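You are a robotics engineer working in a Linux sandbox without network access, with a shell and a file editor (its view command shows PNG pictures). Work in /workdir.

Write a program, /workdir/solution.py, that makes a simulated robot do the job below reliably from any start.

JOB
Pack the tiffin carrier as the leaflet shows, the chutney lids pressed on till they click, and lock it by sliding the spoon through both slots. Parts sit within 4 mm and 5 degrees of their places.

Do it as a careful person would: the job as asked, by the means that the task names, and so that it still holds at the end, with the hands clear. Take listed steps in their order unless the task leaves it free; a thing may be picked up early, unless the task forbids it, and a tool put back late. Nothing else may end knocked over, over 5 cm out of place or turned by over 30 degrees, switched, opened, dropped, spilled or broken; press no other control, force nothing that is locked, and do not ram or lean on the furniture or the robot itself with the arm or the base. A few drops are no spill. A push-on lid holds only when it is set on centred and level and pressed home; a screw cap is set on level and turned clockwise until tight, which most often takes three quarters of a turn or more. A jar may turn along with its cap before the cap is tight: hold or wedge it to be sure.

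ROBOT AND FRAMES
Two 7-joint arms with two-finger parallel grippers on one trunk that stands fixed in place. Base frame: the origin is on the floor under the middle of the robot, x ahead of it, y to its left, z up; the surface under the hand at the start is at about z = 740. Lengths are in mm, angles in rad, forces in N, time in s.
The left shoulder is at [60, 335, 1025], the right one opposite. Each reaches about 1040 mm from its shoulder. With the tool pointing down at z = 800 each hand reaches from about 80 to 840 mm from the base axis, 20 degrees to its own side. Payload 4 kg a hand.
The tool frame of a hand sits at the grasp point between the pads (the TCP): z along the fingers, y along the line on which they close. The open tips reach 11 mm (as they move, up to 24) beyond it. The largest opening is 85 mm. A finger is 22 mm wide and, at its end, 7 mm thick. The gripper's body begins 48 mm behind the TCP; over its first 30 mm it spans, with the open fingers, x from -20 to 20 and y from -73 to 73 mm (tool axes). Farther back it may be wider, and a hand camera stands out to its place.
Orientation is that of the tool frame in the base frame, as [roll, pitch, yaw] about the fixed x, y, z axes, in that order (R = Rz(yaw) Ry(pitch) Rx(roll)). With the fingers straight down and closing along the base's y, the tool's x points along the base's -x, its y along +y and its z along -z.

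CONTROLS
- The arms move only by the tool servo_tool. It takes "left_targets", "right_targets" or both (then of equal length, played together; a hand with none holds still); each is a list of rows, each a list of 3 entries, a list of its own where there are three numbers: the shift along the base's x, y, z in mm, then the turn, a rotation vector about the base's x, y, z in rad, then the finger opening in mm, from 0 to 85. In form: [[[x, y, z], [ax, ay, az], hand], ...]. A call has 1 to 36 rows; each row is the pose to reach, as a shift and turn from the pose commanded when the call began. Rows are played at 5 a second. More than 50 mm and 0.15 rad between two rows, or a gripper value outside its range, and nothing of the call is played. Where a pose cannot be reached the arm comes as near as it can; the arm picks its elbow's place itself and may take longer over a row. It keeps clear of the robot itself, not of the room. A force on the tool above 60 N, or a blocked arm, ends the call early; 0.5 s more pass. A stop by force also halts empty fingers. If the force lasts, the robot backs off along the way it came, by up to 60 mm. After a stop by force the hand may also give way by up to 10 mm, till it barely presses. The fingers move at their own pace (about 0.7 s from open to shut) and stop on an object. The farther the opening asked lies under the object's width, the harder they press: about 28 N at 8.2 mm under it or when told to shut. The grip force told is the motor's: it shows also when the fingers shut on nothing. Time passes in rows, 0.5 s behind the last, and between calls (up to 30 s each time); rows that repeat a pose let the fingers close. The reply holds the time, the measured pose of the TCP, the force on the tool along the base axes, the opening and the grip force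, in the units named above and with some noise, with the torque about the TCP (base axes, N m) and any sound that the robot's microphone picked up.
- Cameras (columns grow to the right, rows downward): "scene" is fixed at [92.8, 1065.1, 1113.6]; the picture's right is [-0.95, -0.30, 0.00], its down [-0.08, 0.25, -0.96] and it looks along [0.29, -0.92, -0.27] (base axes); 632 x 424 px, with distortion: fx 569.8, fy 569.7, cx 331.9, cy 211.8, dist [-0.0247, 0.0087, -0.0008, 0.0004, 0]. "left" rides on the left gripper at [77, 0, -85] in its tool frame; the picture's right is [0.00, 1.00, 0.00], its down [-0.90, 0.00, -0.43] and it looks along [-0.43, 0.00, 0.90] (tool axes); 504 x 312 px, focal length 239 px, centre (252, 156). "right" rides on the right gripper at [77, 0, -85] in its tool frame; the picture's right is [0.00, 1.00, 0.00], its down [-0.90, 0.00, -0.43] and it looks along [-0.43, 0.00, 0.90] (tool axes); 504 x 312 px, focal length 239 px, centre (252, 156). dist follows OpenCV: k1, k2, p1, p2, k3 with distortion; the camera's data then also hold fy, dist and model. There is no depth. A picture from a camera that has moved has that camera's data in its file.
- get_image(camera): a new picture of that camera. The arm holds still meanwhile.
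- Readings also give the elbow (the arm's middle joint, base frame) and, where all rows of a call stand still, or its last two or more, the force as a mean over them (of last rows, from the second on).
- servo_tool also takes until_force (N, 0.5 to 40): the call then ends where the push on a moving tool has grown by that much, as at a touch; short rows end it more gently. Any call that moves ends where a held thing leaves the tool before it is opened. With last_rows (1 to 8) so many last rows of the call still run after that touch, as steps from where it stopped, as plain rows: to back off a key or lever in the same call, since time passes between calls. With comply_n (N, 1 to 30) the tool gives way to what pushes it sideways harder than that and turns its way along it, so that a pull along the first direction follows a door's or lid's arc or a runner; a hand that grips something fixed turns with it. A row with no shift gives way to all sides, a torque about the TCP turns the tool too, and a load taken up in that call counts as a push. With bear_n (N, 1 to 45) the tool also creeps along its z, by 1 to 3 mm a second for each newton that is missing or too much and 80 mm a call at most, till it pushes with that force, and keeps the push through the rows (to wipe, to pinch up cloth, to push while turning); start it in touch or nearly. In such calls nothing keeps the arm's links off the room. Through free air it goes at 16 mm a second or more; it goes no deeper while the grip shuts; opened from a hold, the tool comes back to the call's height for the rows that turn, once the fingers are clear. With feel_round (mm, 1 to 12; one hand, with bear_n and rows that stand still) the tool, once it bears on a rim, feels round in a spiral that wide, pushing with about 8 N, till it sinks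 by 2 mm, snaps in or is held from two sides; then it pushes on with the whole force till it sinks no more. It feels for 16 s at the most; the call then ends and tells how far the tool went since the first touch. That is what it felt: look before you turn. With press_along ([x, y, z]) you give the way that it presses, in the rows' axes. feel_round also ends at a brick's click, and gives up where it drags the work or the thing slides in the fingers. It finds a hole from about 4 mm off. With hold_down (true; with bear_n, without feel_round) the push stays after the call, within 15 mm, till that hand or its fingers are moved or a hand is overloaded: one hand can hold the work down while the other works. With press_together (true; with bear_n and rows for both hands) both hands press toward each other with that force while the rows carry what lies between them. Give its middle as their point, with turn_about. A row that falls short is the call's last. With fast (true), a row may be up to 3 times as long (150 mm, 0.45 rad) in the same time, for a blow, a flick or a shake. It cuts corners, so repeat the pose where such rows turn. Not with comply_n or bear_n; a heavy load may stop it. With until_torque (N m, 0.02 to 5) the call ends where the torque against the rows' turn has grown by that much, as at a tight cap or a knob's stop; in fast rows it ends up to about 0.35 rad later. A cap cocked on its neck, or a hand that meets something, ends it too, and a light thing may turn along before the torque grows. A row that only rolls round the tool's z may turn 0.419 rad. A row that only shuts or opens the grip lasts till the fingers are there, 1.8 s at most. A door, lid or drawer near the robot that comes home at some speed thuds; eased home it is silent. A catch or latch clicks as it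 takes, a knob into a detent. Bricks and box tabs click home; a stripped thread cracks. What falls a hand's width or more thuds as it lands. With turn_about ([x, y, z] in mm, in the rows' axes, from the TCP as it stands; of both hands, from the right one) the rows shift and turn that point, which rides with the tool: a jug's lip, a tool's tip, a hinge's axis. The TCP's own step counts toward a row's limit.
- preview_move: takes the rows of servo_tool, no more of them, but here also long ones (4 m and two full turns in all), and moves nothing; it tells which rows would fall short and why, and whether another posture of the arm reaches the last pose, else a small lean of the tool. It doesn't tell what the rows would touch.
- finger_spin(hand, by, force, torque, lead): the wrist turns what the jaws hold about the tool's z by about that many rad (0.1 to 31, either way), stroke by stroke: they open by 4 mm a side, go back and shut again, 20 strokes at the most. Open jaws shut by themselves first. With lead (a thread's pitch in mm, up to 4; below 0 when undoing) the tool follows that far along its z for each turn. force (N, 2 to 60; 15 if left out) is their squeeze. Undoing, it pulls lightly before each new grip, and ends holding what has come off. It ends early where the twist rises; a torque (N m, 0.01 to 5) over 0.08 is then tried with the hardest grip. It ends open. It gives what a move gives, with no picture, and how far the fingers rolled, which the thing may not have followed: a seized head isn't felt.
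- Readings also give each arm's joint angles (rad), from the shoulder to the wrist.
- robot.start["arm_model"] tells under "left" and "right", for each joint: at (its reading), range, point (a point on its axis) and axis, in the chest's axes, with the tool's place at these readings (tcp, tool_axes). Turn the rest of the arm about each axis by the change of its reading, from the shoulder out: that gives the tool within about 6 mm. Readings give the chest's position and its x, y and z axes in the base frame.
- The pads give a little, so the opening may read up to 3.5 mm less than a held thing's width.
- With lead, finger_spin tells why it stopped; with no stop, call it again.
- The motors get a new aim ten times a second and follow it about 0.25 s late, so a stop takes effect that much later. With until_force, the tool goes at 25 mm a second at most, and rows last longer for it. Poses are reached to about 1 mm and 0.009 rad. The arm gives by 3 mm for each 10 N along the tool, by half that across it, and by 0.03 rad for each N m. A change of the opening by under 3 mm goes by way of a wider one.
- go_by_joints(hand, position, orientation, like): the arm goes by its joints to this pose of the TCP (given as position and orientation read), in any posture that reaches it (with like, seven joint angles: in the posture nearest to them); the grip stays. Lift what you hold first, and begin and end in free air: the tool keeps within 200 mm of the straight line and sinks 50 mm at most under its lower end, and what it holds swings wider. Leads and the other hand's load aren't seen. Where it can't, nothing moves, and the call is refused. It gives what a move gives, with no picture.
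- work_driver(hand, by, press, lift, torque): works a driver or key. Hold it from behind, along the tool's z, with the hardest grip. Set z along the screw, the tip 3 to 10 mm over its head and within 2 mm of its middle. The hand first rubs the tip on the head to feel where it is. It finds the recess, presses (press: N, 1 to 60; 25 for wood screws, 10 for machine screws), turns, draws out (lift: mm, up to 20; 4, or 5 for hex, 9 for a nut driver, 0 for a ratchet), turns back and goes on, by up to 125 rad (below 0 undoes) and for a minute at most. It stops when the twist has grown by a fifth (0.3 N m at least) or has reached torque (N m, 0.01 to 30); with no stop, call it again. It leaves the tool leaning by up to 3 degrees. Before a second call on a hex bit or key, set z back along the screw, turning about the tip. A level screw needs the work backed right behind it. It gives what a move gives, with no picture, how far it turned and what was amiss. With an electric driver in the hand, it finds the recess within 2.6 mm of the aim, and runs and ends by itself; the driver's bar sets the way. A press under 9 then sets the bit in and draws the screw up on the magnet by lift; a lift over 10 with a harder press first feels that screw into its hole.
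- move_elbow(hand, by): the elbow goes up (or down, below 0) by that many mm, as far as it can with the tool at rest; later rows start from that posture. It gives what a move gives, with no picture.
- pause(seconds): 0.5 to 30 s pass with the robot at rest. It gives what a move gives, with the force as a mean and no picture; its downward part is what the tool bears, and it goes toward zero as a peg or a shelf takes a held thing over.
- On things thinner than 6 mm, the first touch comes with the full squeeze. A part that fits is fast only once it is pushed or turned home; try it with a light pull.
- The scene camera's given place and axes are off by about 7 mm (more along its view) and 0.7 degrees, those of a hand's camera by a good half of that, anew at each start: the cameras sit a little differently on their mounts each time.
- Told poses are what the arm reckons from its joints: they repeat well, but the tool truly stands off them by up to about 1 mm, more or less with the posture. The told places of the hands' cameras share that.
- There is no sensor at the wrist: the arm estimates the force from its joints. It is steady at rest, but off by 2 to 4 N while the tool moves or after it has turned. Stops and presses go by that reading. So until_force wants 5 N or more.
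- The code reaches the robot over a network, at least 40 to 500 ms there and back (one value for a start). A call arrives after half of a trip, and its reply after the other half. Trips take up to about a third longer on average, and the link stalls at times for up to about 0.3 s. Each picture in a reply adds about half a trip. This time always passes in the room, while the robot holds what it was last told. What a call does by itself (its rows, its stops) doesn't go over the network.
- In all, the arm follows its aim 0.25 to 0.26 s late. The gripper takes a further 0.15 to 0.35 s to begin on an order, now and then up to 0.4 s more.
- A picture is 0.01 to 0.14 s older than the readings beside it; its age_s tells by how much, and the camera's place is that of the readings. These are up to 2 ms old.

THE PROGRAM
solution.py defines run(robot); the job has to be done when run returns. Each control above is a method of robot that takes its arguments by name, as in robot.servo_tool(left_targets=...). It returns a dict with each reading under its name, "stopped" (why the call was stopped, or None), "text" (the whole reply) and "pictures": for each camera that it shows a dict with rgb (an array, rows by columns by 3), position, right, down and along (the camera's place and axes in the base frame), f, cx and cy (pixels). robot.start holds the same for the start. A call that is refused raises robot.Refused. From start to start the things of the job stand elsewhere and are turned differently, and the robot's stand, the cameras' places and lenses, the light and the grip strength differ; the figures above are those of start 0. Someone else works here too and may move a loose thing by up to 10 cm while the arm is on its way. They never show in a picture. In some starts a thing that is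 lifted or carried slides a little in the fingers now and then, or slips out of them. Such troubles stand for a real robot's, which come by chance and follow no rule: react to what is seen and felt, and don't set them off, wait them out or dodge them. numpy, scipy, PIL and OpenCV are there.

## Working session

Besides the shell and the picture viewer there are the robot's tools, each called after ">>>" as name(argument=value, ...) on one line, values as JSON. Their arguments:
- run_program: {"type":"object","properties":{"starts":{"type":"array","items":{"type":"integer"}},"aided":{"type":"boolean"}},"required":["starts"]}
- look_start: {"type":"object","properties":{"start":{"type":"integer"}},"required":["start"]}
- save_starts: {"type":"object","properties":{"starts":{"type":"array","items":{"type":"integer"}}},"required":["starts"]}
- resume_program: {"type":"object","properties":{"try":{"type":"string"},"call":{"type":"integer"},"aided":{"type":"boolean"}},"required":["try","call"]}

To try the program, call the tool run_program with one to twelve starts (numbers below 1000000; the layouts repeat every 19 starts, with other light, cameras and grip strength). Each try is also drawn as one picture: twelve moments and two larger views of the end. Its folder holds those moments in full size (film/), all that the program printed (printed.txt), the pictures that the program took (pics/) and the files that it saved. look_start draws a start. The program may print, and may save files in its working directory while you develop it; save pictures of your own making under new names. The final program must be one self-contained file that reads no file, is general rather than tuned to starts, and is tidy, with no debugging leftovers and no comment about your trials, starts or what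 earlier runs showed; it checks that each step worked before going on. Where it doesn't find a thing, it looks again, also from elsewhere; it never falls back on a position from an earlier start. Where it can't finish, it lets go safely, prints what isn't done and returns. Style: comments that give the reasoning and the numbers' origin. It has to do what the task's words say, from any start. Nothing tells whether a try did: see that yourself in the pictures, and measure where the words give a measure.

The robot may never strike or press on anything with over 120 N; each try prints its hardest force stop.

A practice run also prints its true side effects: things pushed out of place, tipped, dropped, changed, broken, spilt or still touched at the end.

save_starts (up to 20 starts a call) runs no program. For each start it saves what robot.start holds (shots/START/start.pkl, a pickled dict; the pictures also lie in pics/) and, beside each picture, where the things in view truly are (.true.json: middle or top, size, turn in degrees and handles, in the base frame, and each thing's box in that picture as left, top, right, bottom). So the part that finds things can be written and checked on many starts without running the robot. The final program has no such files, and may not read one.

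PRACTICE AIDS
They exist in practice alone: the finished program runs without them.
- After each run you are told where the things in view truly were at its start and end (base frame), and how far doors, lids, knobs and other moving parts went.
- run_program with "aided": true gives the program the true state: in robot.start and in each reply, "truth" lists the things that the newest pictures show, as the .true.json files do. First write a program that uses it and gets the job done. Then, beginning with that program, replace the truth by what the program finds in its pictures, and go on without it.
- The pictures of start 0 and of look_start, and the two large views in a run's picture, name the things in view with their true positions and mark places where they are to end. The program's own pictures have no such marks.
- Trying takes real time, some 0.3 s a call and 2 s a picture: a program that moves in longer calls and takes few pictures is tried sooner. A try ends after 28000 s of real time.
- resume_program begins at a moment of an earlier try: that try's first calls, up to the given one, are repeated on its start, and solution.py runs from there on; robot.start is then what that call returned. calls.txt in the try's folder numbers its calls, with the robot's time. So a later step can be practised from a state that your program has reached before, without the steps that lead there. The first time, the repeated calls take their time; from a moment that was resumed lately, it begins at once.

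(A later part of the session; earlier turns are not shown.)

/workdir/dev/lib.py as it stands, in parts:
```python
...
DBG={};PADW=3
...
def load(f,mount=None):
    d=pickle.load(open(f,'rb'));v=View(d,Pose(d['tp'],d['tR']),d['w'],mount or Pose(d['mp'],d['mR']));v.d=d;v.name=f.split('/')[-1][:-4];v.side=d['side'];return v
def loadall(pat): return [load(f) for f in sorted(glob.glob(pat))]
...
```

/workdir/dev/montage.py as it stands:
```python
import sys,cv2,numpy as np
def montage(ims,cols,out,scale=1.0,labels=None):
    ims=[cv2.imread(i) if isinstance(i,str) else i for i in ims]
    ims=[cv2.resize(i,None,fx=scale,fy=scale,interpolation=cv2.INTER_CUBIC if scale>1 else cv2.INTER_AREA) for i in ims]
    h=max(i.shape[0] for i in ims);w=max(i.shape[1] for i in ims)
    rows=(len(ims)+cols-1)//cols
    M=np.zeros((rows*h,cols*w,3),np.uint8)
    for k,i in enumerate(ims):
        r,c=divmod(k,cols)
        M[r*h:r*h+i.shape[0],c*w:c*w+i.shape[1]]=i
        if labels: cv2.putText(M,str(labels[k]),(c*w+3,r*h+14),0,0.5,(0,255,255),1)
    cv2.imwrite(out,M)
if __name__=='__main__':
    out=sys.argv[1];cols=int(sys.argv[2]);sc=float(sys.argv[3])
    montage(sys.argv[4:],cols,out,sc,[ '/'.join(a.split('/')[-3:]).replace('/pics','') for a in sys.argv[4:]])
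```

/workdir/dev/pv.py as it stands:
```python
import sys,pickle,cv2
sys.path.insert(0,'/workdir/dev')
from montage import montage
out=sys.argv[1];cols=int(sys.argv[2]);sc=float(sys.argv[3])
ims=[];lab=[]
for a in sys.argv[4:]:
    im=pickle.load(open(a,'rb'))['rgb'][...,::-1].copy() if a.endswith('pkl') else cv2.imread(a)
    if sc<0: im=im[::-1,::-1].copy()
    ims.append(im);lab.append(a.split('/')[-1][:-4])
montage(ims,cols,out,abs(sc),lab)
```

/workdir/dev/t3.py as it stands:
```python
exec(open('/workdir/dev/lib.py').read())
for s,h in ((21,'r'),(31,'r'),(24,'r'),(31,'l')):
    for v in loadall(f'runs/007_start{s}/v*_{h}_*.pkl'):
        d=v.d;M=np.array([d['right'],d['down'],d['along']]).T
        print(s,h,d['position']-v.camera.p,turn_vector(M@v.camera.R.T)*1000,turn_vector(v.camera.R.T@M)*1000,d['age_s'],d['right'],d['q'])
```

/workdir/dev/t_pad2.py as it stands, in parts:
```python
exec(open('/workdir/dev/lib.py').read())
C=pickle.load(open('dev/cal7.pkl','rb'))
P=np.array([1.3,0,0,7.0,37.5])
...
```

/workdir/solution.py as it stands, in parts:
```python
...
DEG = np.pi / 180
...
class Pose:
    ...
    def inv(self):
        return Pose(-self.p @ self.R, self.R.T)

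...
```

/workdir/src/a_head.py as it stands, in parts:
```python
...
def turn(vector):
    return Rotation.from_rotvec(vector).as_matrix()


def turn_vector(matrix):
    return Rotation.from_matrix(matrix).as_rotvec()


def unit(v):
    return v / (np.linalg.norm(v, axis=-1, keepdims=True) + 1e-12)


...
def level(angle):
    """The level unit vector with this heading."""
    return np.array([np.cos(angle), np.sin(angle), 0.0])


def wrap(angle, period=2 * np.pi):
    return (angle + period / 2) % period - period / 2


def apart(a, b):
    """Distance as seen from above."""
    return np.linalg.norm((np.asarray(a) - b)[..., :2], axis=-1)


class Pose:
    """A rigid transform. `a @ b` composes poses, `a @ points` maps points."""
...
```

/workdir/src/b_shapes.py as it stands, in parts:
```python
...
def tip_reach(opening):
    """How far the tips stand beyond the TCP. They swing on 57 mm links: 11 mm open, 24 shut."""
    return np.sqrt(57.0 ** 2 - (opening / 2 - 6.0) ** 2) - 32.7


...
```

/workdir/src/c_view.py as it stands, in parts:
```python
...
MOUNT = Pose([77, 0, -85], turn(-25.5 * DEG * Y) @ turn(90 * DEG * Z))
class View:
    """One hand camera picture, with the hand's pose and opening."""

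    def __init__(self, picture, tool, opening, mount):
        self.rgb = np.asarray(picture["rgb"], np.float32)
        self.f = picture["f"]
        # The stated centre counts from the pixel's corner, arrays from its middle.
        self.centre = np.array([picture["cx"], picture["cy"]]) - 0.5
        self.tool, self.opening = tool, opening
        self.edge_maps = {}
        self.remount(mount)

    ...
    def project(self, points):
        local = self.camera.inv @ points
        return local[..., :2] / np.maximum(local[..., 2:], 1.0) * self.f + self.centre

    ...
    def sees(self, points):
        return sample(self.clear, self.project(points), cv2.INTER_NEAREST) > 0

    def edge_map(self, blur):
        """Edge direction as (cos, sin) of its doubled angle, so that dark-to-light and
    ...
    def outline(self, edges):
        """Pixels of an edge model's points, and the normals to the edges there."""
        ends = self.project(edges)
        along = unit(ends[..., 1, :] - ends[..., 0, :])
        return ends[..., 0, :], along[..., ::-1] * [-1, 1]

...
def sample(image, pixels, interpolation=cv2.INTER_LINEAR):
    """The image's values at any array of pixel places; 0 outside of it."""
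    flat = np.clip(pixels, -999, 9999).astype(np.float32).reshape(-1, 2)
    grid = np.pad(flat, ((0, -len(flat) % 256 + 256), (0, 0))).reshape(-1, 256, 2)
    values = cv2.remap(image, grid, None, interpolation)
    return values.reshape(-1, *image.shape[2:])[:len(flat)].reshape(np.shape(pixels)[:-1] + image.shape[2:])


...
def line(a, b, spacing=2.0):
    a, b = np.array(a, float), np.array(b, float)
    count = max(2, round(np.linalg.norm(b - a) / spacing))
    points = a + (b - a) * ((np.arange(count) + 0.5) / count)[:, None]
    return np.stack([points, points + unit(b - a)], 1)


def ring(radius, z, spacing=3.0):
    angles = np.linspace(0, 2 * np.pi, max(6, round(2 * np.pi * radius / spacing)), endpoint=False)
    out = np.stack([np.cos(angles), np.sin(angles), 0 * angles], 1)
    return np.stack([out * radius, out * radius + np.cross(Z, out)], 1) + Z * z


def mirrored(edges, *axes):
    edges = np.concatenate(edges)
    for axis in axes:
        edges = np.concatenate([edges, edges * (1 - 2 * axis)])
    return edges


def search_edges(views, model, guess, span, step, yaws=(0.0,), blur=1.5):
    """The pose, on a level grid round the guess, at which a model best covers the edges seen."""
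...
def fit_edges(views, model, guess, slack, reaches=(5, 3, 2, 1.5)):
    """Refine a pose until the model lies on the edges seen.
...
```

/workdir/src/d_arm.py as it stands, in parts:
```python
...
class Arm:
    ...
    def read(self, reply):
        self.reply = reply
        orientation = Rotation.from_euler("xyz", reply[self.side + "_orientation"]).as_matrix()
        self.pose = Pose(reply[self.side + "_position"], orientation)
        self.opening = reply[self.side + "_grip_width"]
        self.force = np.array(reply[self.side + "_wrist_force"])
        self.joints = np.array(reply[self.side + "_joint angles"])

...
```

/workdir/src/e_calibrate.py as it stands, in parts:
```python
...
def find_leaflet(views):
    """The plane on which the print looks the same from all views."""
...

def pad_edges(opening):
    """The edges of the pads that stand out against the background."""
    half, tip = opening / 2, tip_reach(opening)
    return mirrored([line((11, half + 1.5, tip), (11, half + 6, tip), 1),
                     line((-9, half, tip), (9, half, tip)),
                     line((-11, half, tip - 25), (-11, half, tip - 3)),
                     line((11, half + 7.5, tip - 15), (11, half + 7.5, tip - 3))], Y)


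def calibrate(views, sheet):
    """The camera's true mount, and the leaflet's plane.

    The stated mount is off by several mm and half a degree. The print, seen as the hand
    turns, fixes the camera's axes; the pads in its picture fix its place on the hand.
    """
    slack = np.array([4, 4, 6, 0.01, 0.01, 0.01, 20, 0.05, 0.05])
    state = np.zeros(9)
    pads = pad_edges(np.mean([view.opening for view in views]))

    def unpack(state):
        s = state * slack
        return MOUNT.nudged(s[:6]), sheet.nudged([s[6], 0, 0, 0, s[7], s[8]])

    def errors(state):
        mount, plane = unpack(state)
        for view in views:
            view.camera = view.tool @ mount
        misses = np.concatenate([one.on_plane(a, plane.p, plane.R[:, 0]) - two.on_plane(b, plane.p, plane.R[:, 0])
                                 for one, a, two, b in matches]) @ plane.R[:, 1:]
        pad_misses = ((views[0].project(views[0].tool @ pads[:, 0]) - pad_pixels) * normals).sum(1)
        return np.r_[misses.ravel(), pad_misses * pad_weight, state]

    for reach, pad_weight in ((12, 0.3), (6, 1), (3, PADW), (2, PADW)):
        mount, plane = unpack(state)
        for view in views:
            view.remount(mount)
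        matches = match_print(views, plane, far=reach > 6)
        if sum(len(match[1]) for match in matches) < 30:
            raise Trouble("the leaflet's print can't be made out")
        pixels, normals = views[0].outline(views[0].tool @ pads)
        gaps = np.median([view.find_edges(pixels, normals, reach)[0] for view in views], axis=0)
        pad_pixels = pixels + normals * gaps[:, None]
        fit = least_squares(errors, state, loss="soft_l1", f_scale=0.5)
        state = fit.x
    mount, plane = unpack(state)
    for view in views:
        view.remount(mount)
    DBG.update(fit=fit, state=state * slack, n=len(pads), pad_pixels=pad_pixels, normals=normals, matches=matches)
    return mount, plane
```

```bash
cd /workdir && python - <<'EOF'
import re
s=open('src/e_calibrate.py').read()
a=s.index('def pad_edges');b=s.index('def calibrate')
s=s[:a]+'''def pad_edges(opening):
    """The pads' clearest edges; their rounded corners stand back by 1.3 mm."""
    half, tip = opening / 2, tip_reach(opening)
    return mirrored([line((9.7, half + 1.5, tip - 1.3), (9.7, half + 5.5, tip - 1.3), 0.5),
                     line((-6, half, tip), (6, half, tip)),
                     line((-10.7, half, tip - 25), (-10.7, half, tip - 6)),
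                     line((11, half + 6.7, tip - 13), (11, half + 6.7, tip - 5)),
                     line((11, half + 2, tip - 37.2), (11, half + 6, tip - 37.2), 1)], Y)


'''+s[b:]
open('src/e_calibrate.py','w').write(s)
EOF
cat > dev/t_cal.py <<'EOF'
exec(open('/workdir/dev/lib.py').read())
C=pickle.load(open('dev/cal7.pkl','rb'))
for s in (0,21,24,25,27,29,31,35):
  for mode in (0,1):
   for h in 'lr':
    vs=loadall(f'runs/007_start{s}/v*_{h}_*.pkl');sheet=Pose(*C[s,'l',3]['sheet'])
    if mode:
        for v in vs:
            d=v.d;M=np.array([d['right'],d['down'],d['along']]).T;v.tool=Pose(d['position'],turn(turn_vector(M)))@MOUNT.inv
    m,pl=calibrate(vs,sheet)
    f=DBG['fit'].fun;n=DBG['n']
    print(s,mode,h,DBG['state'][:6]*[1,1,1,1e3,1e3,1e3],pl.p[0].round(1),(pl.yaw/DEG).round(2),(pl.tilt/DEG).round(2),len(f),np.median(abs(f[:-9-n])).round(2),(f[-9-n:-9].std()/PADW).round(2))
print(repr(vs[0].d['right'].tolist()),vs[0].d['position'].tolist())
EOF
python dev/t_cal.py
```

```text
0 0 l [2.23 1.45 2.67 5.82 1.73 5.95] 574.6 0.01 30.02 1511 0.24 0.17
0 0 r [ 4.34 -2.06  1.22 -8.64 -0.22 -2.81] 573.7 0.19 29.98 1199 0.27 0.14
0 1 l [2.04 1.5  2.63 6.34 2.92 5.15] 575.6 -0.17 30.03 1543 0.21 0.16
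0 1 r [ 4.33 -2.02  0.98 -7.92 -0.01 -2.54] 574.5 -0.08 30.0 1201 0.17 0.11
21 0 l [-5.84  4.5  -3.09  1.79 -6.85  7.06] 618.2 -2.14 29.83 1351 0.24 0.14
21 0 r [-2.85  0.04 -0.48  4.53 -2.41  0.14] 617.8 -2.14 29.92 971 0.43 0.17
21 1 l [-6.03  4.42 -3.23  1.08 -6.06  5.65] 617.2 -2.3 30.01 1303 0.15 0.16
21 1 r [-2.71  0.03 -0.59  4.7  -3.13  0.96] 619.1 -2.45 29.96 965 0.16 0.17
24 0 l [ 0.79 -0.44  7.9  -3.06 -5.36  2.41] 678.7 -0.08 30.25 885 0.21 0.1
24 0 r [-0.97  0.65 -0.27  2.57  1.38 -0.62] 685.0 -0.47 29.62 707 0.24 0.12
24 1 l [ 0.66 -0.41  7.87 -2.63 -4.83  1.35] 679.8 0.14 30.11 865 0.13 0.09
24 1 r [-0.96  0.38 -0.24 -0.06  1.3  -0.51] 678.0 0.22 30.14 703 0.23 0.15
25 0 l [ 3.09 -5.6  -3.79  0.22  9.04 -4.82] 712.7 0.04 30.14 917 0.28 0.13
25 0 r [ 1.99 -0.17  1.78  0.87  2.32 -1.49] 713.3 0.22 30.04 715 0.2 0.24
25 1 l [ 3.06 -5.6  -3.81  0.26  9.06 -5.17] 712.8 -0.06 30.19 917 0.16 0.13
25 1 r [ 2.22 -0.05  1.73  1.9   0.99 -0.05] 716.8 -0.47 29.75 697 0.15 0.28
27 0 l [-0.29  2.79  0.69 -4.49  0.92 -1.51] 684.2 -0.04 29.91 881 0.35 0.17
27 0 r [-1.06  2.09  3.02  2.91 -7.42 -5.23] 683.5 -0.02 30.01 823 0.27 0.2
27 1 l [-0.3   2.85  0.57 -3.94  1.23 -0.92] 685.5 0.02 30.23 865 0.45 0.14
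27 1 r [-1.08  1.99  3.01  1.93 -7.3  -5.28] 681.8 0.17 29.99 819 0.18 0.2
29 0 l [-2.85 -1.64  1.82  0.75  0.03  1.99] 673.4 0.07 30.02 1061 0.32 0.31
29 0 r [ 3.91  1.2  -1.49 -2.73  4.43 -0.07] 671.2 0.21 30.14 795 0.27 0.21
29 1 l [-3.08 -1.68  1.78  0.72  1.19 -0.23] 675.5 0.11 29.88 1089 0.21 0.28
29 1 r [ 3.91  1.21 -1.44 -2.82  4.62  0.13] 671.0 0.01 29.99 819 0.12 0.21
31 0 l [-2.18 -1.32 -1.28  2.2   7.86 -6.55] 615.6 0.46 29.86 1381 0.18 0.1
31 0 r [-1.89  0.61  1.56  6.31  2.97 -6.14] 619.4 0.24 29.78 1055 0.41 0.34
31 1 l [-1.94 -1.31 -1.36  2.43  6.74 -4.66] 616.2 0.6 29.95 1381 0.14 0.1
31 1 r [-1.65  0.53  1.56  5.44  1.64 -4.7 ] 618.3 0.18 29.81 1057 0.47 0.28
35 0 l [ 2.89 -2.61  0.89 -5.66  3.78 -7.76] 570.4 -0.11 30.09 1329 0.18 0.13
35 0 r [-3.93  1.86 -3.25  1.37  3.44 -3.92] 569.8 -0.29 30.1 1325 0.29 0.25
35 1 l [ 2.86 -2.62  0.89 -5.69  3.72 -8.48] 569.3 -0.17 30.12 1355 0.18 0.12
35 1 r [-3.78  1.9  -3.12  1.73  2.94 -2.62] 571.2 -0.28 29.89 1341 0.27 0.22
[-0.8191, 0.3234, -0.4739] [446.8, -107.5, 1107.4]
```

```bash
cd /workdir && python - <<'EOF'
s=open('src/e_calibrate.py').read()
s=s.replace("slack = np.array([4, 4, 6, 0.01, 0.01, 0.01, 20, 0.05, 0.05])","slack = np.array([4, 4, 6, 0.01, 0.01, 0.01, 20, 0.002, 0.05])")
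s=s.replace("np.r_[misses.ravel(), pad_misses * pad_weight, state]","np.r_[misses.ravel() / 2, pad_misses * pad_weight, state]")
s=s.replace("((12, 0.3), (6, 1), (3, PADW), (2, PADW))","((12, 0.2), (6, 0.6), (3, 2), (2, 2))").replace('f_scale=0.5','f_scale=0.3')
s=s.replace("""        fit = least_squares(errors, state, loss="soft_l1", f_scale=0.3)
        state = fit.x
""","""        state = least_squares(errors, state, loss="soft_l1", f_scale=0.3).x
""")
s=s.replace("""    DBG.update(fit=fit, state=state * slack, n=len(pads), pad_pixels=pad_pixels, normals=normals, matches=matches)
""","")
open('src/e_calibrate.py','w').write(s)
s=open('src/c_view.py').read()
s=s.replace("def __init__(self, picture, tool, opening, mount):","def __init__(self, picture, opening, mount):")
s=s.replace("""        self.tool, self.opening = tool, opening
""","""        axes = np.transpose([picture["right"], picture["down"], picture["along"]])
        self.tool = Pose(picture["position"], turn(turn_vector(axes))) @ MOUNT.inv
        self.opening = opening
""")
open('src/c_view.py','w').write(s)
s=open('dev/lib.py').read()
s=s.replace("View(d,Pose(d['tp'],d['tR']),d['w'],","View(d,d['w'],")
s+='''
def survey(s):
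    C=pickle.load(open('/workdir/dev/cal7.pkl','rb'))
    return [load(f,Pose(*C[s,f.split('/')[-1][5]])) for f in sorted(glob.glob(f'/workdir/runs/007_start{s}/v*.pkl'))]
def truth(s):
    T=[]
    for v in survey(s)[::-1]:
        for t in v.d['truth']:
            if not any(u['name']==t['name'] and apart(np.array(u['centre']),t['centre'])<15 for u in T): T.append(t)
    return T
'''
open('dev/lib.py','w').write(s)
EOF
cat > dev/t_cal.py <<'EOF'
exec(open('/workdir/dev/lib.py').read())
out={}
for s in (0,21,24,25,27,29,31,35):
  sheet=None
  for h in 'lr':
    vs=loadall(f'runs/007_start{s}/v*_{h}_*.pkl');t=time.time()
    if sheet is None: sheet=find_leaflet(vs[:4])
    m,pl=calibrate(vs,sheet);e=MOUNT.inv@m
    print(s,h,e.p,turn_vector(e.R)*1e3,pl.p[0].round(1),(pl.yaw/DEG).round(2),(pl.tilt/DEG).round(2),round(time.time()-t,1))
    out[s,h]=(m.p,m.R);out[s,'sheet']=(pl.p,pl.R)
pickle.dump(out,open('dev/cal7.pkl','wb'))
EOF
python dev/t_cal.py; ls runs/002_start0/*.pkl runs/003_start0/*.pkl runs/004_start0/*.pkl | xargs -n1 basename | tr '\n' ' '; cat dev/m1.py; python -c "
import pickle;d=pickle.load(open('runs/004_start0/'+sorted(__import__('os').listdir('runs/004_start0'))[-1],'rb')) if 0 else None"; cat dev/base.py | tail -15
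```

```text
0 l [2.03 1.5  2.65] [6.36 2.94 5.12] 575.7 -0.15 30.03 3.5
0 r [ 4.33 -2.    1.01] [-7.73 -0.02 -2.54] 574.7 -0.12 30.0 1.2
21 l [-6.02  4.44 -3.16] [ 1.19 -6.05  5.62] 617.3 -2.3 30.0 2.8
21 r [-2.71  0.05 -0.55] [ 4.8  -3.15  1.  ] 619.1 -2.44 29.99 1.1
24 l [ 0.66 -0.41  7.88] [-2.68 -4.82  1.34] 679.8 0.12 30.02 3.0
24 r [-0.97  0.41 -0.25] [ 0.21  1.35 -0.56] 678.7 0.16 30.02 0.8
25 l [ 3.07 -5.61 -3.8 ] [ 0.19  9.03 -5.1 ] 712.9 -0.08 30.04 2.6
25 r [ 2.18 -0.14  1.76] [ 1.16  1.16 -0.49] 714.7 -0.36 29.99 1.1
27 l [-0.27  2.84  0.59] [-4.06  1.07 -0.69] 685.5 0.05 30.03 2.7
27 r [-1.08  2.    3.02] [ 1.97 -7.29 -5.29] 681.8 0.16 30.0 1.2
29 l [-3.1  -1.68  1.78] [ 0.77  1.25 -0.35] 676.9 0.11 29.98 2.6
29 r [ 3.86  1.22 -1.44] [-2.62  4.84 -0.23] 672.8 -0.01 29.99 1.2
31 l [-1.94 -1.3  -1.35] [ 2.47  6.74 -4.67] 616.2 0.61 29.98 2.4
31 r [-1.64  0.52  1.54] [ 5.41  1.64 -4.61] 618.0 0.26 29.96 1.2
35 l [ 2.85 -2.61  0.9 ] [-5.67  3.73 -8.48] 569.4 -0.16 30.07 2.9
35 r [-3.79  1.9  -3.11] [ 1.77  2.96 -2.62] 571.1 -0.28 29.94 1.4
leaf.pkl leaf00.pkl leaf01.pkl leaf10.pkl leaf11.pkl leaf20.pkl leaf21.pkl bowl_a.pkl bowl_top.pkl cradle_a.pkl cradle_top.pkl egg_a.pkl egg_top.pkl frame_side.pkl frame_slot.pkl frame_top.pkl frame_top2.pkl green_a.pkl green_b.pkl green_c.pkl green_top.pkl lid_a.pkl lid_b.pkl lid_c.pkl lid_top.pkl pak_a.pkl pak_top.pkl plid_a.pkl plid_top.pkl pots_a.pkl pots_top.pkl red_a.pkl red_b.pkl red_c.pkl red_top.pkl s11.pkl s12.pkl s3.pkl s4.pkl s5.pkl s7.pkl s8.pkl spoon_a.pkl spoon_top.pkl tip_a.pkl tip_top.pkl yellow_a.pkl yellow_b.pkl yellow_c.pkl yellow_top.pkl cal_left0.pkl cal_left1.pkl cal_left2.pkl cal_left3.pkl cal_left4.pkl cal_left5.pkl cal_left6.pkl cal_left7.pkl cal_left8.pkl cal_left9.pkl cal_right0.pkl cal_right1.pkl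 cal_right2.pkl cal_right3.pkl cal_right4.pkl cal_right5.pkl cal_right6.pkl cal_right7.pkl cal_right8.pkl cal_right9.pkl fin_left0.pkl fin_left20.pkl fin_left40.pkl fin_left60.pkl fin_left85.pkl fin_right0.pkl fin_right20.pkl fin_right40.pkl fin_right60.pkl fin_right85.pkl frame_side.pkl frame_side2.pkl frame_slot.pkl frame_slot2.pkl frame_top.pkl frame_top2.pkl green_a.pkl green_b.pkl green_top.pkl hand0_30.pkl hand135_85.pkl hand180_85.pkl hand45_30.pkl hand90_0.pkl hand90_30.pkl hand90_45.pkl hand90_85.pkl lid_a.pkl lid_b.pkl lid_c.pkl lid_top.pkl yellow_a.pkl yellow_b.pkl yellow_c.pkl yellow_top.pkl import sys;sys.path.insert(0,'/workdir/dev')
from geo import *
from montage import montage
C=pickle.load(open('/workdir/dev/cal0.pkl','rb'))
def L(n,r=4): return V(f'/workdir/runs/00{r}_start0/{n}.pkl',C['left'])
def R(n,r=4): return V(f'/workdir/runs/00{r}_start0/{n}.pkl',C['right'])
X,Y,Z=np.eye(3)
if __name__=='__main__':
    ims=[]
    for n in ('hand0_30','hand90_30','hand90_85'):
        v=R(n);p=v.d['lp'];T=v.d['lR']
        ims.append(v.grid(p,T[:,0] if n=='hand0_30' else T[:,1],T[:,2],(-90,110),(-240,40),0.33,10,gain=.5))
    montage(ims,3,'/workdir/tmp/a.png')
    a=np.radians(9);ex=np.array([np.cos(a),np.sin(a),0]);ey=np.cross(Z,ex);F=np.array([383,121,740.])
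    ims=[L('frame_slot').grid(F+ex*69,ey,Z,(-25,25),(170,220),.1,5),L('frame_slot2').grid(F-ex*69,ey,Z,(-25,25),(170,220),.1,5),
     L('frame_top').grid(F+Z*210,ex,ey,(40,90),(-25,25),.1,5),L('frame_top').grid(F+Z*210,ex,ey,(-90,-40),(-25,25),.1,5)]
    montage(ims,4,'/workdir/tmp/b.png')
        if 'bear_n' in kw or 'comply_n' in kw: s.sync()
        ae=Rot.from_matrix(R@s.R.T).magnitude()
        if np.linalg.norm(s.p-p)>4 or ae>0.03:
            print('SHORT',s.n,'t',s.rep['time_s'],'aim',p.round(1),'at',s.p,round(ae,3),s.rep['text'].split('time_s')[0],s.rep[s.n+'_joint angles'],s.rep['text'].split('chest axes')[1][60:]);s.sync()
        return True
    def look(s,target,dist,yaw=0,lean=0):
        R=down(yaw,lean)
        return np.array(target)-R@(CAM+ALONG*dist),R
    def pic(s,name=None,cam=None):
        cam=cam or s.n
        rep=s.r.get_image(camera=cam);p=rep['pictures'][cam]
        if name:
            p=dict(p);p['truth']=rep.get('truth');p['tcp']=s.p;p['R']=s.R;p['w']=s.w;p['q']=s.rep[s.n+'_joint angles']
            pickle.dump(p,open(name+'.pkl','wb'))
        return p
```

```bash
cd /workdir && python dev/pv.py tmp/a.png 3 1.3 runs/004_start0/{frame_top,frame_top2,frame_side,frame_slot,green_top,green_a,yellow_top,yellow_a,yellow_b,lid_top,lid_a,lid_b}.pkl runs/003_start0/{red_top,red_a,red_b}.pkl
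```

```text
(no output)
```

View /workdir/tmp/a.png

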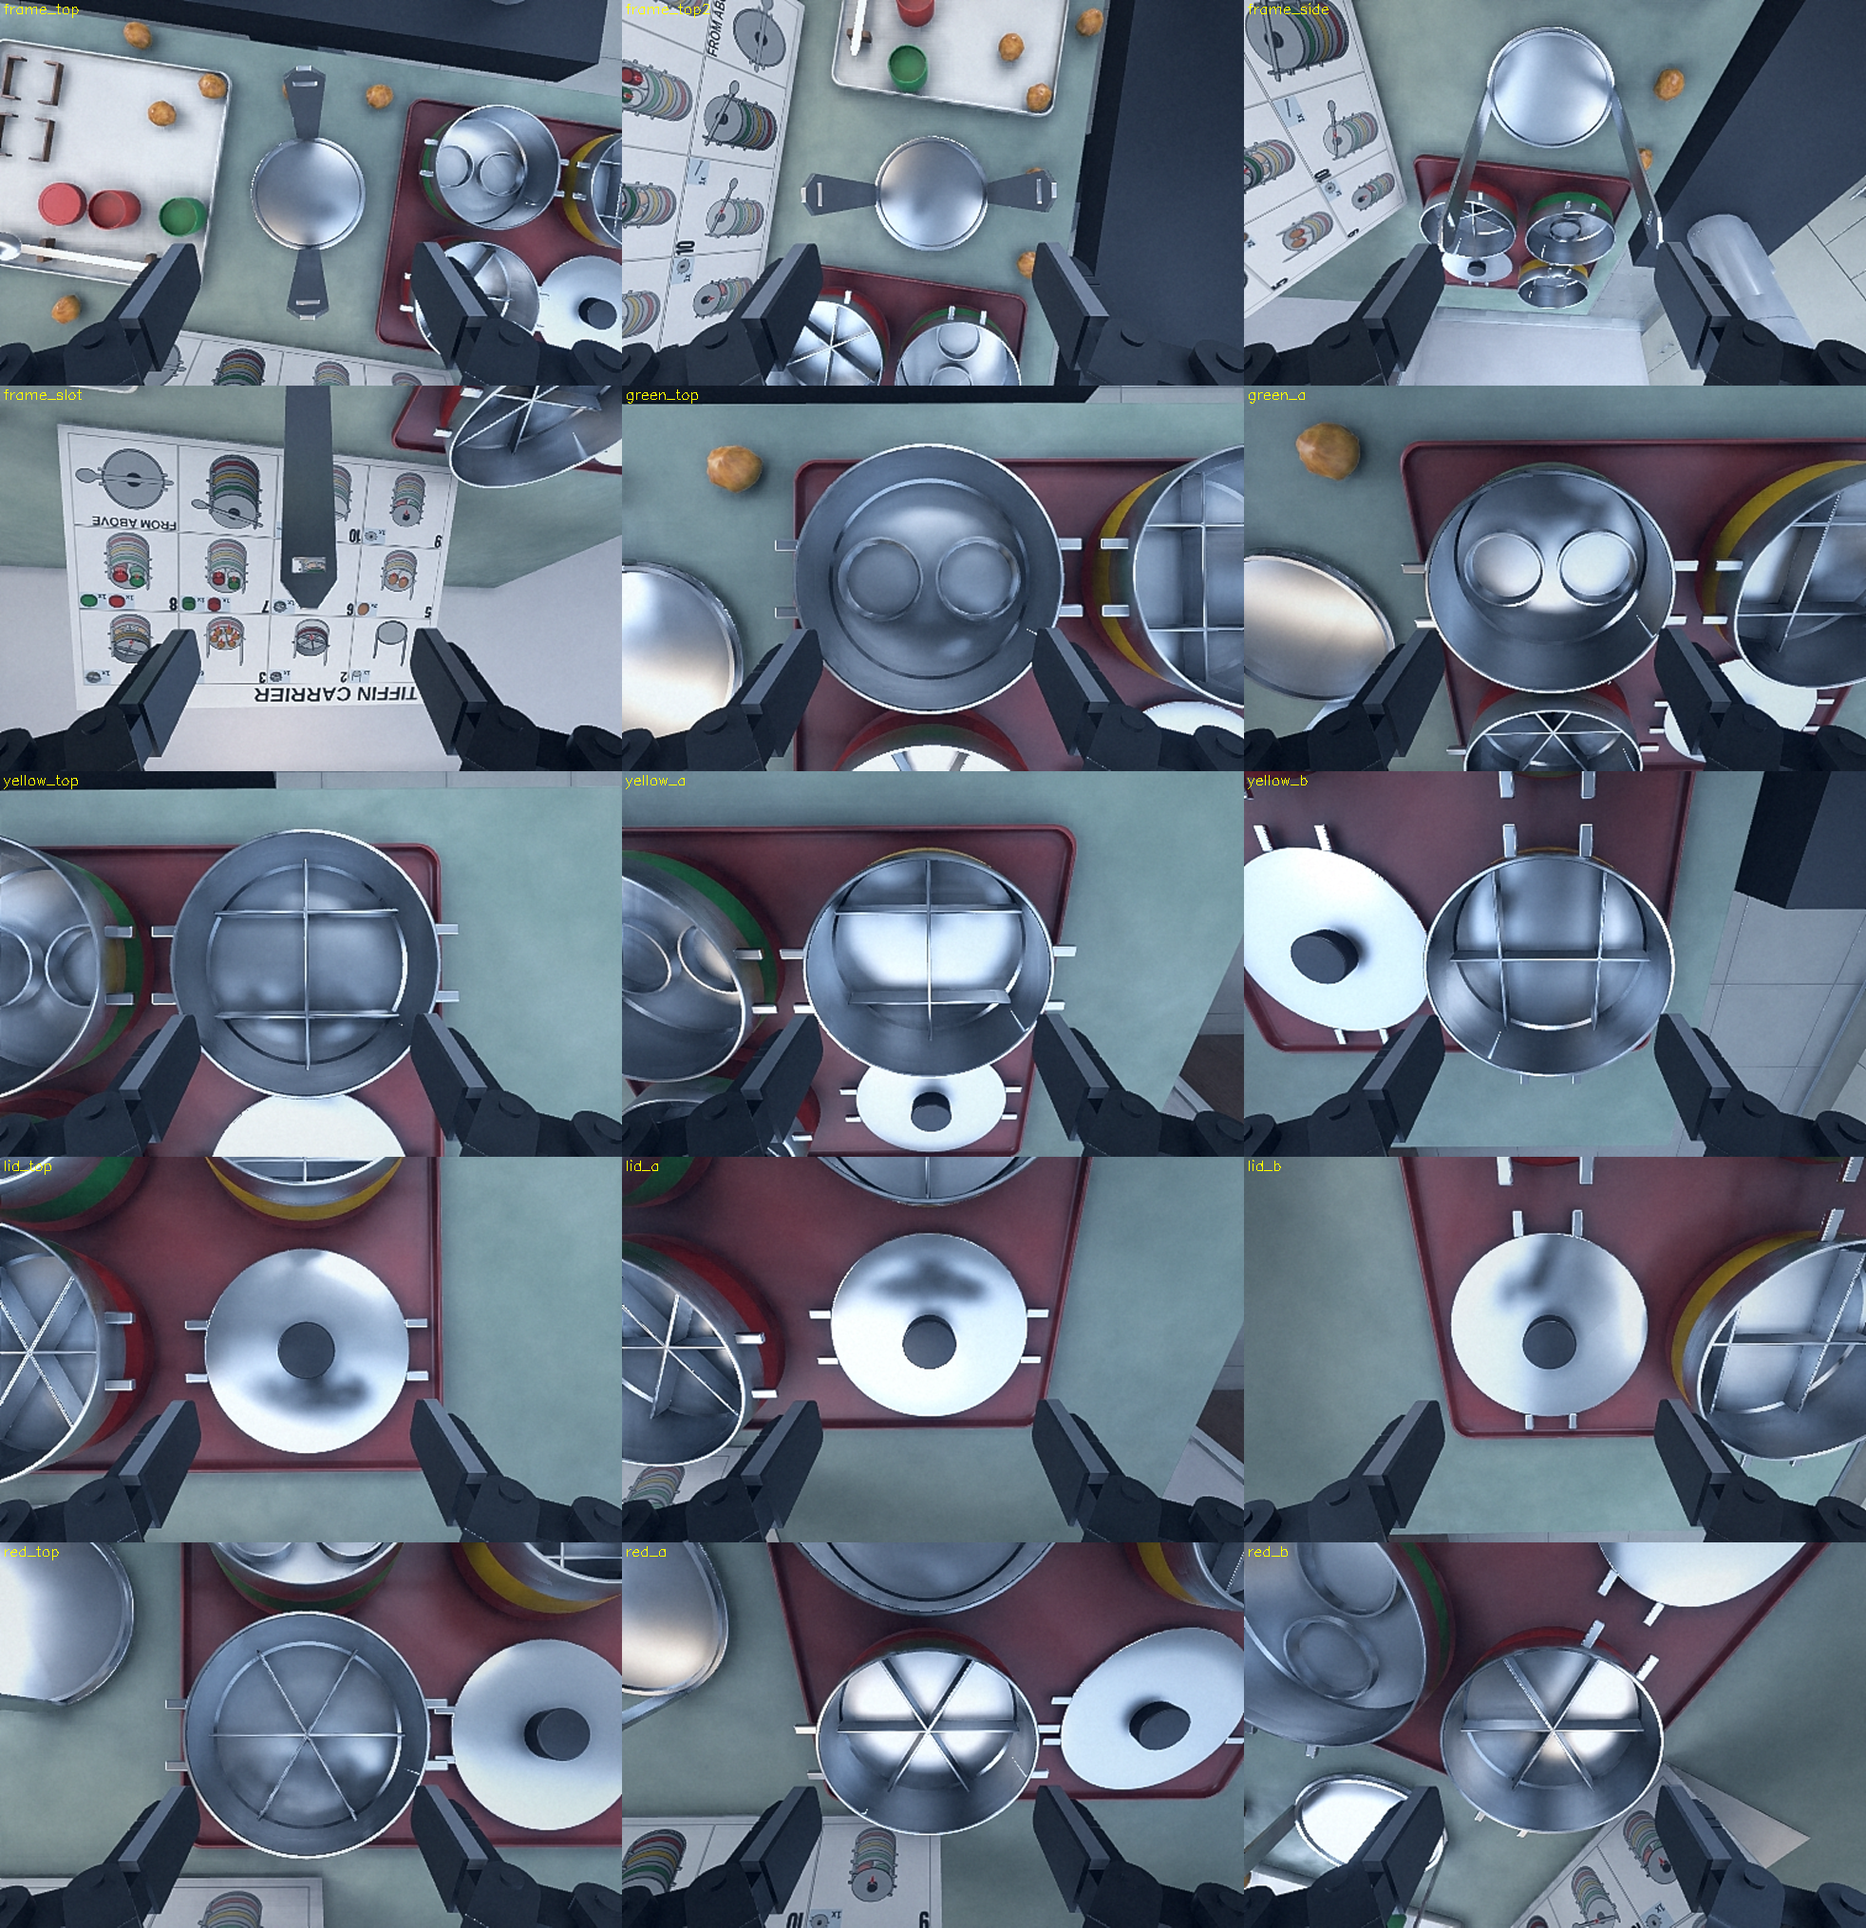

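```bash
cd /workdir && cat > src/f_steel.py <<'EOF'
# ---------------------------------------------------------------- the steel parts

# Sizes measured on the parts. Each has its origin under its middle and x through its lugs.
TIN_RADIUS, TIN_WALL, TIN_HEIGHT, TIN_FLOOR, DIVIDER_TOP = 68.0, 1.7, 56.0, 6.5, 23.0
KNOB_RADIUS, KNOB_TOP, COVER_TOP = 17.5, 22.0, 6.0
UPRIGHT_IN, UPRIGHT_OUT, UPRIGHT_HALF, UPRIGHT_TOP = 70.0, 73.0, 13.0, 210.0
SLOT_Z, SLOT_HALF_WIDTH, SLOT_HALF_HEIGHT = 190.0, 7.75, 3.85
TRAY = TABLE + 4.0

DIVIDERS = {  # end points, from above
    "red": [(level(k * 60 * DEG) * 3, level(k * 60 * DEG) * 65) for k in range(6)],
    "yellow": [(-65 * Y, 65 * Y)] + [(-57 * X + y * Y, 57 * X + y * Y) for y in (-32.5, 32.5)],
    "green": [],
}


def lug_edges(z):
    return mirrored([line((69, 15, z), (80, 15, z), 1.5), line((68, 20, z), (80, 20, z), 1.5),
                     line((80, 15, z), (80, 20, z), 1.5)], X, Y)


def tin_model(colour):
    """The rim and lugs, and the fittings by which the three tins differ."""
    outside = np.concatenate([ring(TIN_RADIUS, TIN_HEIGHT, 5), ring(TIN_RADIUS - TIN_WALL, TIN_HEIGHT, 5),
                              lug_edges(51)])
    inside = [line(a, b, 5) + DIVIDER_TOP * Z + side * np.cross(Z, unit(b - a))
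              for a, b in DIVIDERS[colour] for side in (-0.8, 0.8)]
    inside = np.concatenate(inside or [ring(radius, 14.5, 4) + x * X for x in (-32, 32) for radius in (24.5, 27.5)])

    def model(eye):
        points = inside[:, 0]
        at_rim = points + (eye - points) * ((TIN_HEIGHT - points[:, 2:]) / (eye[2] - points[:, 2:]))
        return np.concatenate([outside, inside[apart(at_rim, 0) < TIN_RADIUS - 4]])
    return model


def cover_model(eye):
    return np.concatenate([ring(TIN_RADIUS, COVER_TOP), ring(KNOB_RADIUS, KNOB_TOP), lug_edges(COVER_TOP)])


def upright_edges(eye, bottom):
    """Outline and slot of the face that each upright turns to the camera."""
    edges = []
    for side in (-1, 1):
        x = side * (UPRIGHT_IN if side * eye[0] < UPRIGHT_IN else UPRIGHT_OUT)
        low, high = SLOT_Z - SLOT_HALF_HEIGHT, SLOT_Z + SLOT_HALF_HEIGHT
        edges += [line((x, UPRIGHT_HALF, bottom), (x, UPRIGHT_HALF, 196), 3),
                  line((x, UPRIGHT_HALF, 197), (x, 4, UPRIGHT_TOP)),
                  line((x, SLOT_HALF_WIDTH, low), (x, SLOT_HALF_WIDTH, high))]
        edges += [line((x, 0, z), (x, y, z)) for y, z in ((4, UPRIGHT_TOP), (7, low), (7, high))]
    return mirrored(edges, Y)


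def frame_model(eye):
    base = ring(72.5, 6.0)
    return np.concatenate([base[abs(base[:, 0, 1]) > UPRIGHT_HALF], upright_edges(eye, 12)])


def find_rings(views, radius, z, count):
    """The likeliest places on the table for a level circle of this radius and height."""
    step, edges = 4, ring(radius, z, 10)
    places = np.dstack(np.meshgrid(np.arange(200, 760, step), np.arange(-300, 760, step), 0)).astype(float)
    score = np.zeros(places.shape[:2])
    for view in views:
        nx, ny = view.outline(edges + view.camera.p * [1, 1, 0])[1].T
        seen = sample(view.edge_map(1.5), view.project(places[:, :, None] + edges[:, 0]))
        score = np.maximum(score, (seen[..., 0] * (nx * nx - ny * ny) + seen[..., 1] * 2 * nx * ny).mean(2))
    peaks = score == cv2.dilate(score, np.ones((21, 21)))
    return places[peaks][np.argsort(-score[peaks])[:count]]


EOF
cat > dev/t4.py <<'EOF'
exec(open('/workdir/dev/lib.py').read())
for s in (0,21,24,25,27,29,31,35):
    vs=survey(s);vs=[vs[k] for k in (4,5,10,11)];T=truth(s)
    for name,model,r,h,z in (('frame',frame_model,72.5,6,TABLE),('red',tin_model('red'),67.2,56,TRAY),('yellow',tin_model('yellow'),67.2,56,TRAY),('green',tin_model('green'),67.2,56,TRAY),('tiffin lid',cover_model,68,6,TRAY)):
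        t0=time.time();t=[t for t in T if name in t['name']][0]
        res=[]
        for c in find_rings(vs,r,z+h,6):
            near=[v for v in vs if v.sees(ring(r,z+h)[:,0]+c).mean()>.5]
            if not near: continue
            res.append(search_edges(near,model,Pose(c+Z*z),6,2,np.arange(0,180,3)*DEG,1.2)+(near,))
        res.sort(key=lambda r:-r[1]);p,sc,near=res[0]
        q,fit=fit_edges(near,model,p,[5,5,.3,.001,.001,.1],(2,1.5,1.5))
        print(s,name,np.round([r[1] for r in res],2),(p.p-t['centre'])[:2],round(wrap(p.yaw/DEG-t['yaw'],180),1),(q.p-t['centre'])[:2],round(wrap(q.yaw/DEG-t['yaw'],180),1),round(fit,2),round(time.time()-t0,1))
EOF
python dev/t4.py
```

```text
0 frame [0.26 0.21 0.19 0.16 0.11 0.11] [ 1. -1.] 0.0 [0.16 0.1 ] 0.5 0.87 3.2
0 red [0.45 0.39 0.09 0.07 0.05] [2. 0.] 0.0 [ 1.47 -0.44] -0.0 0.89 1.5
0 yellow [0.63 0.28 0.1  0.1  0.08] [4. 0.] 0.0 [2.8  0.11] -0.2 0.96 1.7
0 green [0.49 0.35 0.12 0.12 0.09] [  4. 170.] 0.0 [  2.6  170.08] -0.2 0.69 1.7
0 tiffin lid [0.62 0.2  0.18 0.17 0.14 0.09] [2. 0.] 0.0 [ 2.11 -0.07] -0.2 0.96 1.4
21 frame [0.35 0.21 0.14 0.13 0.09 0.05] [-1.  2.] 0.0 [-0.09  1.06] 0.2 0.88 3.2
21 red [0.43 0.25 0.12 0.08 0.07 0.03] [ 0. -1.] -1.0 [-0.1   0.07] -0.2 0.9 2.3
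21 yellow [0.31 0.28 0.15 0.09 0.06 0.04] [ 152. -167.] -1.0 [ 151.78 -167.47] 0.1 0.68 2.1
21 green [0.47 0.35 0.18 0.12 0.1  0.07] [ 2. -1.] -1.0 [1.02 0.05] -0.1 0.9 2.4
21 tiffin lid [0.62 0.24 0.18 0.17 0.14 0.14] [0. 1.] -1.0 [-0.44  0.73] -0.1 0.98 2.0
24 frame [0.32 0.17 0.17 0.16 0.15 0.12] [-1. -1.] 1.0 [-1.05 -1.48] -0.2 0.84 3.3
24 red [0.46 0.33 0.26 0.14 0.1  0.04] [-2. -2.] 0.0 [-1.05 -1.64] -0.3 0.89 1.7
24 yellow [0.39 0.35 0.3  0.16 0.11 0.07] [ 0. -2.] 0.0 [ 0.47 -2.11] -0.1 0.96 1.5
24 green [0.49 0.36 0.34 0.19 0.18 0.08] [ 0. -2.] 0.0 [ 0.02 -1.53] -0.1 0.91 1.4
24 tiffin lid [0.62 0.26 0.26 0.21 0.19 0.18] [ 0. -2.] 0.0 [-0.15 -1.19] -0.1 0.99 1.7
25 frame [0.46 0.21 0.18 0.17 0.12 0.1 ] [0. 0.] -1.0 [-0.47 -1.16] -0.6 0.91 3.2
25 red [0.51 0.34 0.3  0.15 0.11 0.11] [-2. -1.] 1.0 [-0.62 -1.68] 0.3 0.86 2.0
25 yellow [0.54 0.36 0.34 0.2  0.12 0.08] [ 2. -3.] 1.0 [ 1.17 -2.02] 0.2 0.93 1.6
25 green [0.47 0.44 0.38 0.21 0.14 0.11] [ 0. -1.] 1.0 [ 0.28 -1.54] 0.2 0.85 1.6
25 tiffin lid [0.53 0.25 0.23 0.22 0.19 0.15] [ 0. -1.] 1.0 [ 0.94 -1.52] 0.1 0.91 1.9
27 frame [0.35 0.22 0.19 0.16 0.13 0.08] [1. 0.] 0.0 [0.44 0.22] 0.2 0.72 3.6
27 red [0.54 0.34 0.27 0.16 0.1  0.07] [0. 0.] 0.0 [ 0.53 -0.57] 0.2 0.78 2.0
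27 yellow [0.52 0.35 0.31 0.15 0.09 0.07] [ 2. -2.] 0.0 [ 1.65 -2.11] 0.3 0.87 2.0
27 green [0.49 0.4  0.4  0.17 0.1  0.09] [  2. 168.] 0.0 [  1.55 167.88] 0.3 0.76 2.0
27 tiffin lid [0.66 0.28 0.26 0.24 0.13 0.12] [2. 0.] 0.0 [ 2.04 -0.34] 0.0 0.94 2.1
29 frame [0.39 0.27 0.27 0.24 0.17 0.11] [1. 0.] 0.0 [0.45 0.43] -1.3 0.72 2.5
29 red [0.54 0.31 0.26 0.15 0.06 0.05] [ 2. -1.] 0.0 [ 1.38 -1.61] 0.5 0.74 1.6
29 yellow [0.42 0.38 0.33 0.21 0.07 0.06] [ 3. -1.] 0.0 [ 2.75 -1.78] -0.5 0.86 1.4
29 green [0.45 0.43 0.39 0.21 0.1  0.07] [ 4. -1.] 0.0 [ 3.32 -1.13] -0.2 0.73 2.0
29 tiffin lid [0.7  0.28 0.26 0.24 0.21 0.17] [1. 1.] 0.0 [1.5  0.11] 0.0 0.94 2.0
31 frame [0.27 0.19 0.18 0.16 0.14 0.12] [-1.  2.] 0.0 [0.19 1.14] -0.9 0.95 3.1
31 red [0.53 0.29 0.21 0.13 0.07 0.06] [0. 2.] 0.0 [0.88 1.76] 0.0 0.92 1.4
31 yellow [0.44 0.34 0.25 0.16 0.1  0.09] [4. 0.] 0.0 [2.39 1.1 ] -0.3 0.89 2.2
31 green [0.4  0.39 0.33 0.17 0.11 0.09] [152.   2.] 0.0 [150.99   1.76] -0.0 0.8 1.9
31 tiffin lid [0.5  0.21 0.19 0.17 0.17 0.16] [2. 2.] 0.0 [1.34 1.87] -0.0 0.92 1.9
35 frame [0.27 0.2  0.19 0.18 0.17 0.08] [1. 2.] 0.0 [1.31 1.07] 1.0 0.79 2.8
35 red [0.49 0.24 0.12 0.07 0.06 0.05] [0. 0.] 0.0 [-0.74  0.59] 0.2 0.84 3.1
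35 yellow [0.41 0.31 0.16 0.07 0.07 0.06] [0. 0.] 0.0 [-0.78 -0.52] -0.1 0.9 2.3
35 green [0.38 0.37 0.21 0.09 0.07 0.07] [  0. 170.] 0.0 [ -0.79 169.71] 0.1 0.73 2.6
35 tiffin lid [0.66 0.34 0.22 0.18 0.13] [-2.  0.] 0.0 [-1.57  0.55] 0.3 0.98 2.2
```

```bash
cd /workdir && cat > dev/t5.py <<'EOF'
exec(open('/workdir/dev/lib.py').read())
import collections
S=collections.defaultdict(list)
for s in (0,21,24,25,27,29,31,35):
    vs=survey(s);T=truth(s)
    for k in (4,5,10,11):
        v=vs[k]
        g=np.dstack(np.meshgrid(np.arange(300,700,10),np.arange(-300,500,10),740)).reshape(-1,3).astype(float);g=g[v.sees(g)]
        c=sample(v.rgb,v.project(g));l=np.log(c+8);m=np.median(np.c_[l[:,0]-l[:,1],l[:,1]-l[:,2]],0)
        print(s,k,m,end=' | ')
        for t in T:
            if any(n in t['name'] for n in('pakoda','egg','pot')):
                P=np.array(t['centre'])+np.r_[ring(4,0)[:,0],ring(9,0)[:,0]]
                if v.sees(P).all():
                    c=np.median(sample(v.rgb,v.project(P)),0);l=np.log(c+8);S[t['name']].append([l[0]-l[1],l[1]-l[2],*c])
    print()
for n,a in S.items(): print(n,len(a));print(np.percentile(a,[2,10,50,90,98],axis=0))
EOF
python dev/t5.py; python dev/pv.py tmp/a.png 3 1.3 runs/003_start0/{pak_top,pak_a,egg_top,egg_a,plid_top,plid_a,pots_top,pots_a,cradle_a}.pkl
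```

```text
0 4 [-0.1  -0.06] | 0 5 [-0.12 -0.07] | 0 10 [-0.06 -0.05] | 0 11 [-0.07 -0.05] | 
21 4 [-0.07 -0.03] | 21 5 [-0.03 -0.04] | 21 10 [-0.08 -0.05] | 21 11 [-0.06 -0.05] | 
24 4 [0.02 0.08] | 24 5 [0.02 0.07] | 24 10 [-0.03  0.07] | 24 11 [-0.02  0.07] | 
25 4 [-0.    0.01] | 25 5 [-0.02 -0.04] | 25 10 [-0.03  0.01] | 25 11 [-0.01  0.02] | 
27 4 [-0.08 -0.01] | 27 5 [-0.11 -0.05] | 27 10 [-0.04  0.  ] | 27 11 [-0.03  0.02] | 
29 4 [-0.03  0.04] | 29 5 [-0.04  0.01] | 29 10 [-0.02  0.06] | 29 11 [0.01 0.06] | 
31 4 [-0.02  0.  ] | 31 5 [-0.02 -0.02] | 31 10 [-0.04  0.  ] | 31 11 [-0.04  0.01] | 
35 4 [-0.03 -0.  ] | 35 5 [-0.04 -0.02] | 35 10 [0.02 0.01] | 35 11 [-0.    0.02] | 
fried pakoda 114
[[  0.29   0.37 136.85  97.1   50.89]
 [  0.32   0.44 172.78 112.74  64.58]
 [  0.38   0.5  205.77 136.28  79.15]
 [  0.43   0.57 233.72 163.1   97.07]
 [  0.44   0.66 243.74 175.44 105.68]]
mint chutney pot 24
[[ -0.67  -0.09  48.67  85.97  63.85]
 [ -0.65   0.19  55.08 104.4   66.86]
 [ -0.53   0.31  67.21 120.62  91.03]
 [ -0.37   0.41  91.35 140.82 110.41]
 [ -0.14   0.48  93.66 150.44 122.12]]
tomato chutney pot 20
[[  0.25  -0.12 127.88  57.28  58.28]
 [  0.38  -0.08 133.24  59.45  62.69]
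 [  0.73  -0.05 166.88  73.9   74.  ]
 [  0.86   0.01 200.14 124.88 133.54]
 [  0.93   0.05 220.46 166.81 172.98]]
hard-boiled egg 36
[[  0.24   0.1  137.02 102.24  88.81]
 [  0.25   0.11 163.97 120.2   99.75]
 [  0.27   0.17 203.79 151.79 126.72]
 [  0.31   0.23 230.86 177.19 141.1 ]
 [  0.34   0.3  246.11 187.84 150.41]]
green pot lid 3
[[ -0.66   0.19  77.05 151.63 104.69]
 [ -0.65   0.22  77.38 153.03 105.3 ]
 [ -0.63   0.35  79.   160.   108.38]
 [ -0.49   0.36 104.1  175.16 139.17]
 [ -0.46   0.37 109.12 178.19 145.33]]
```

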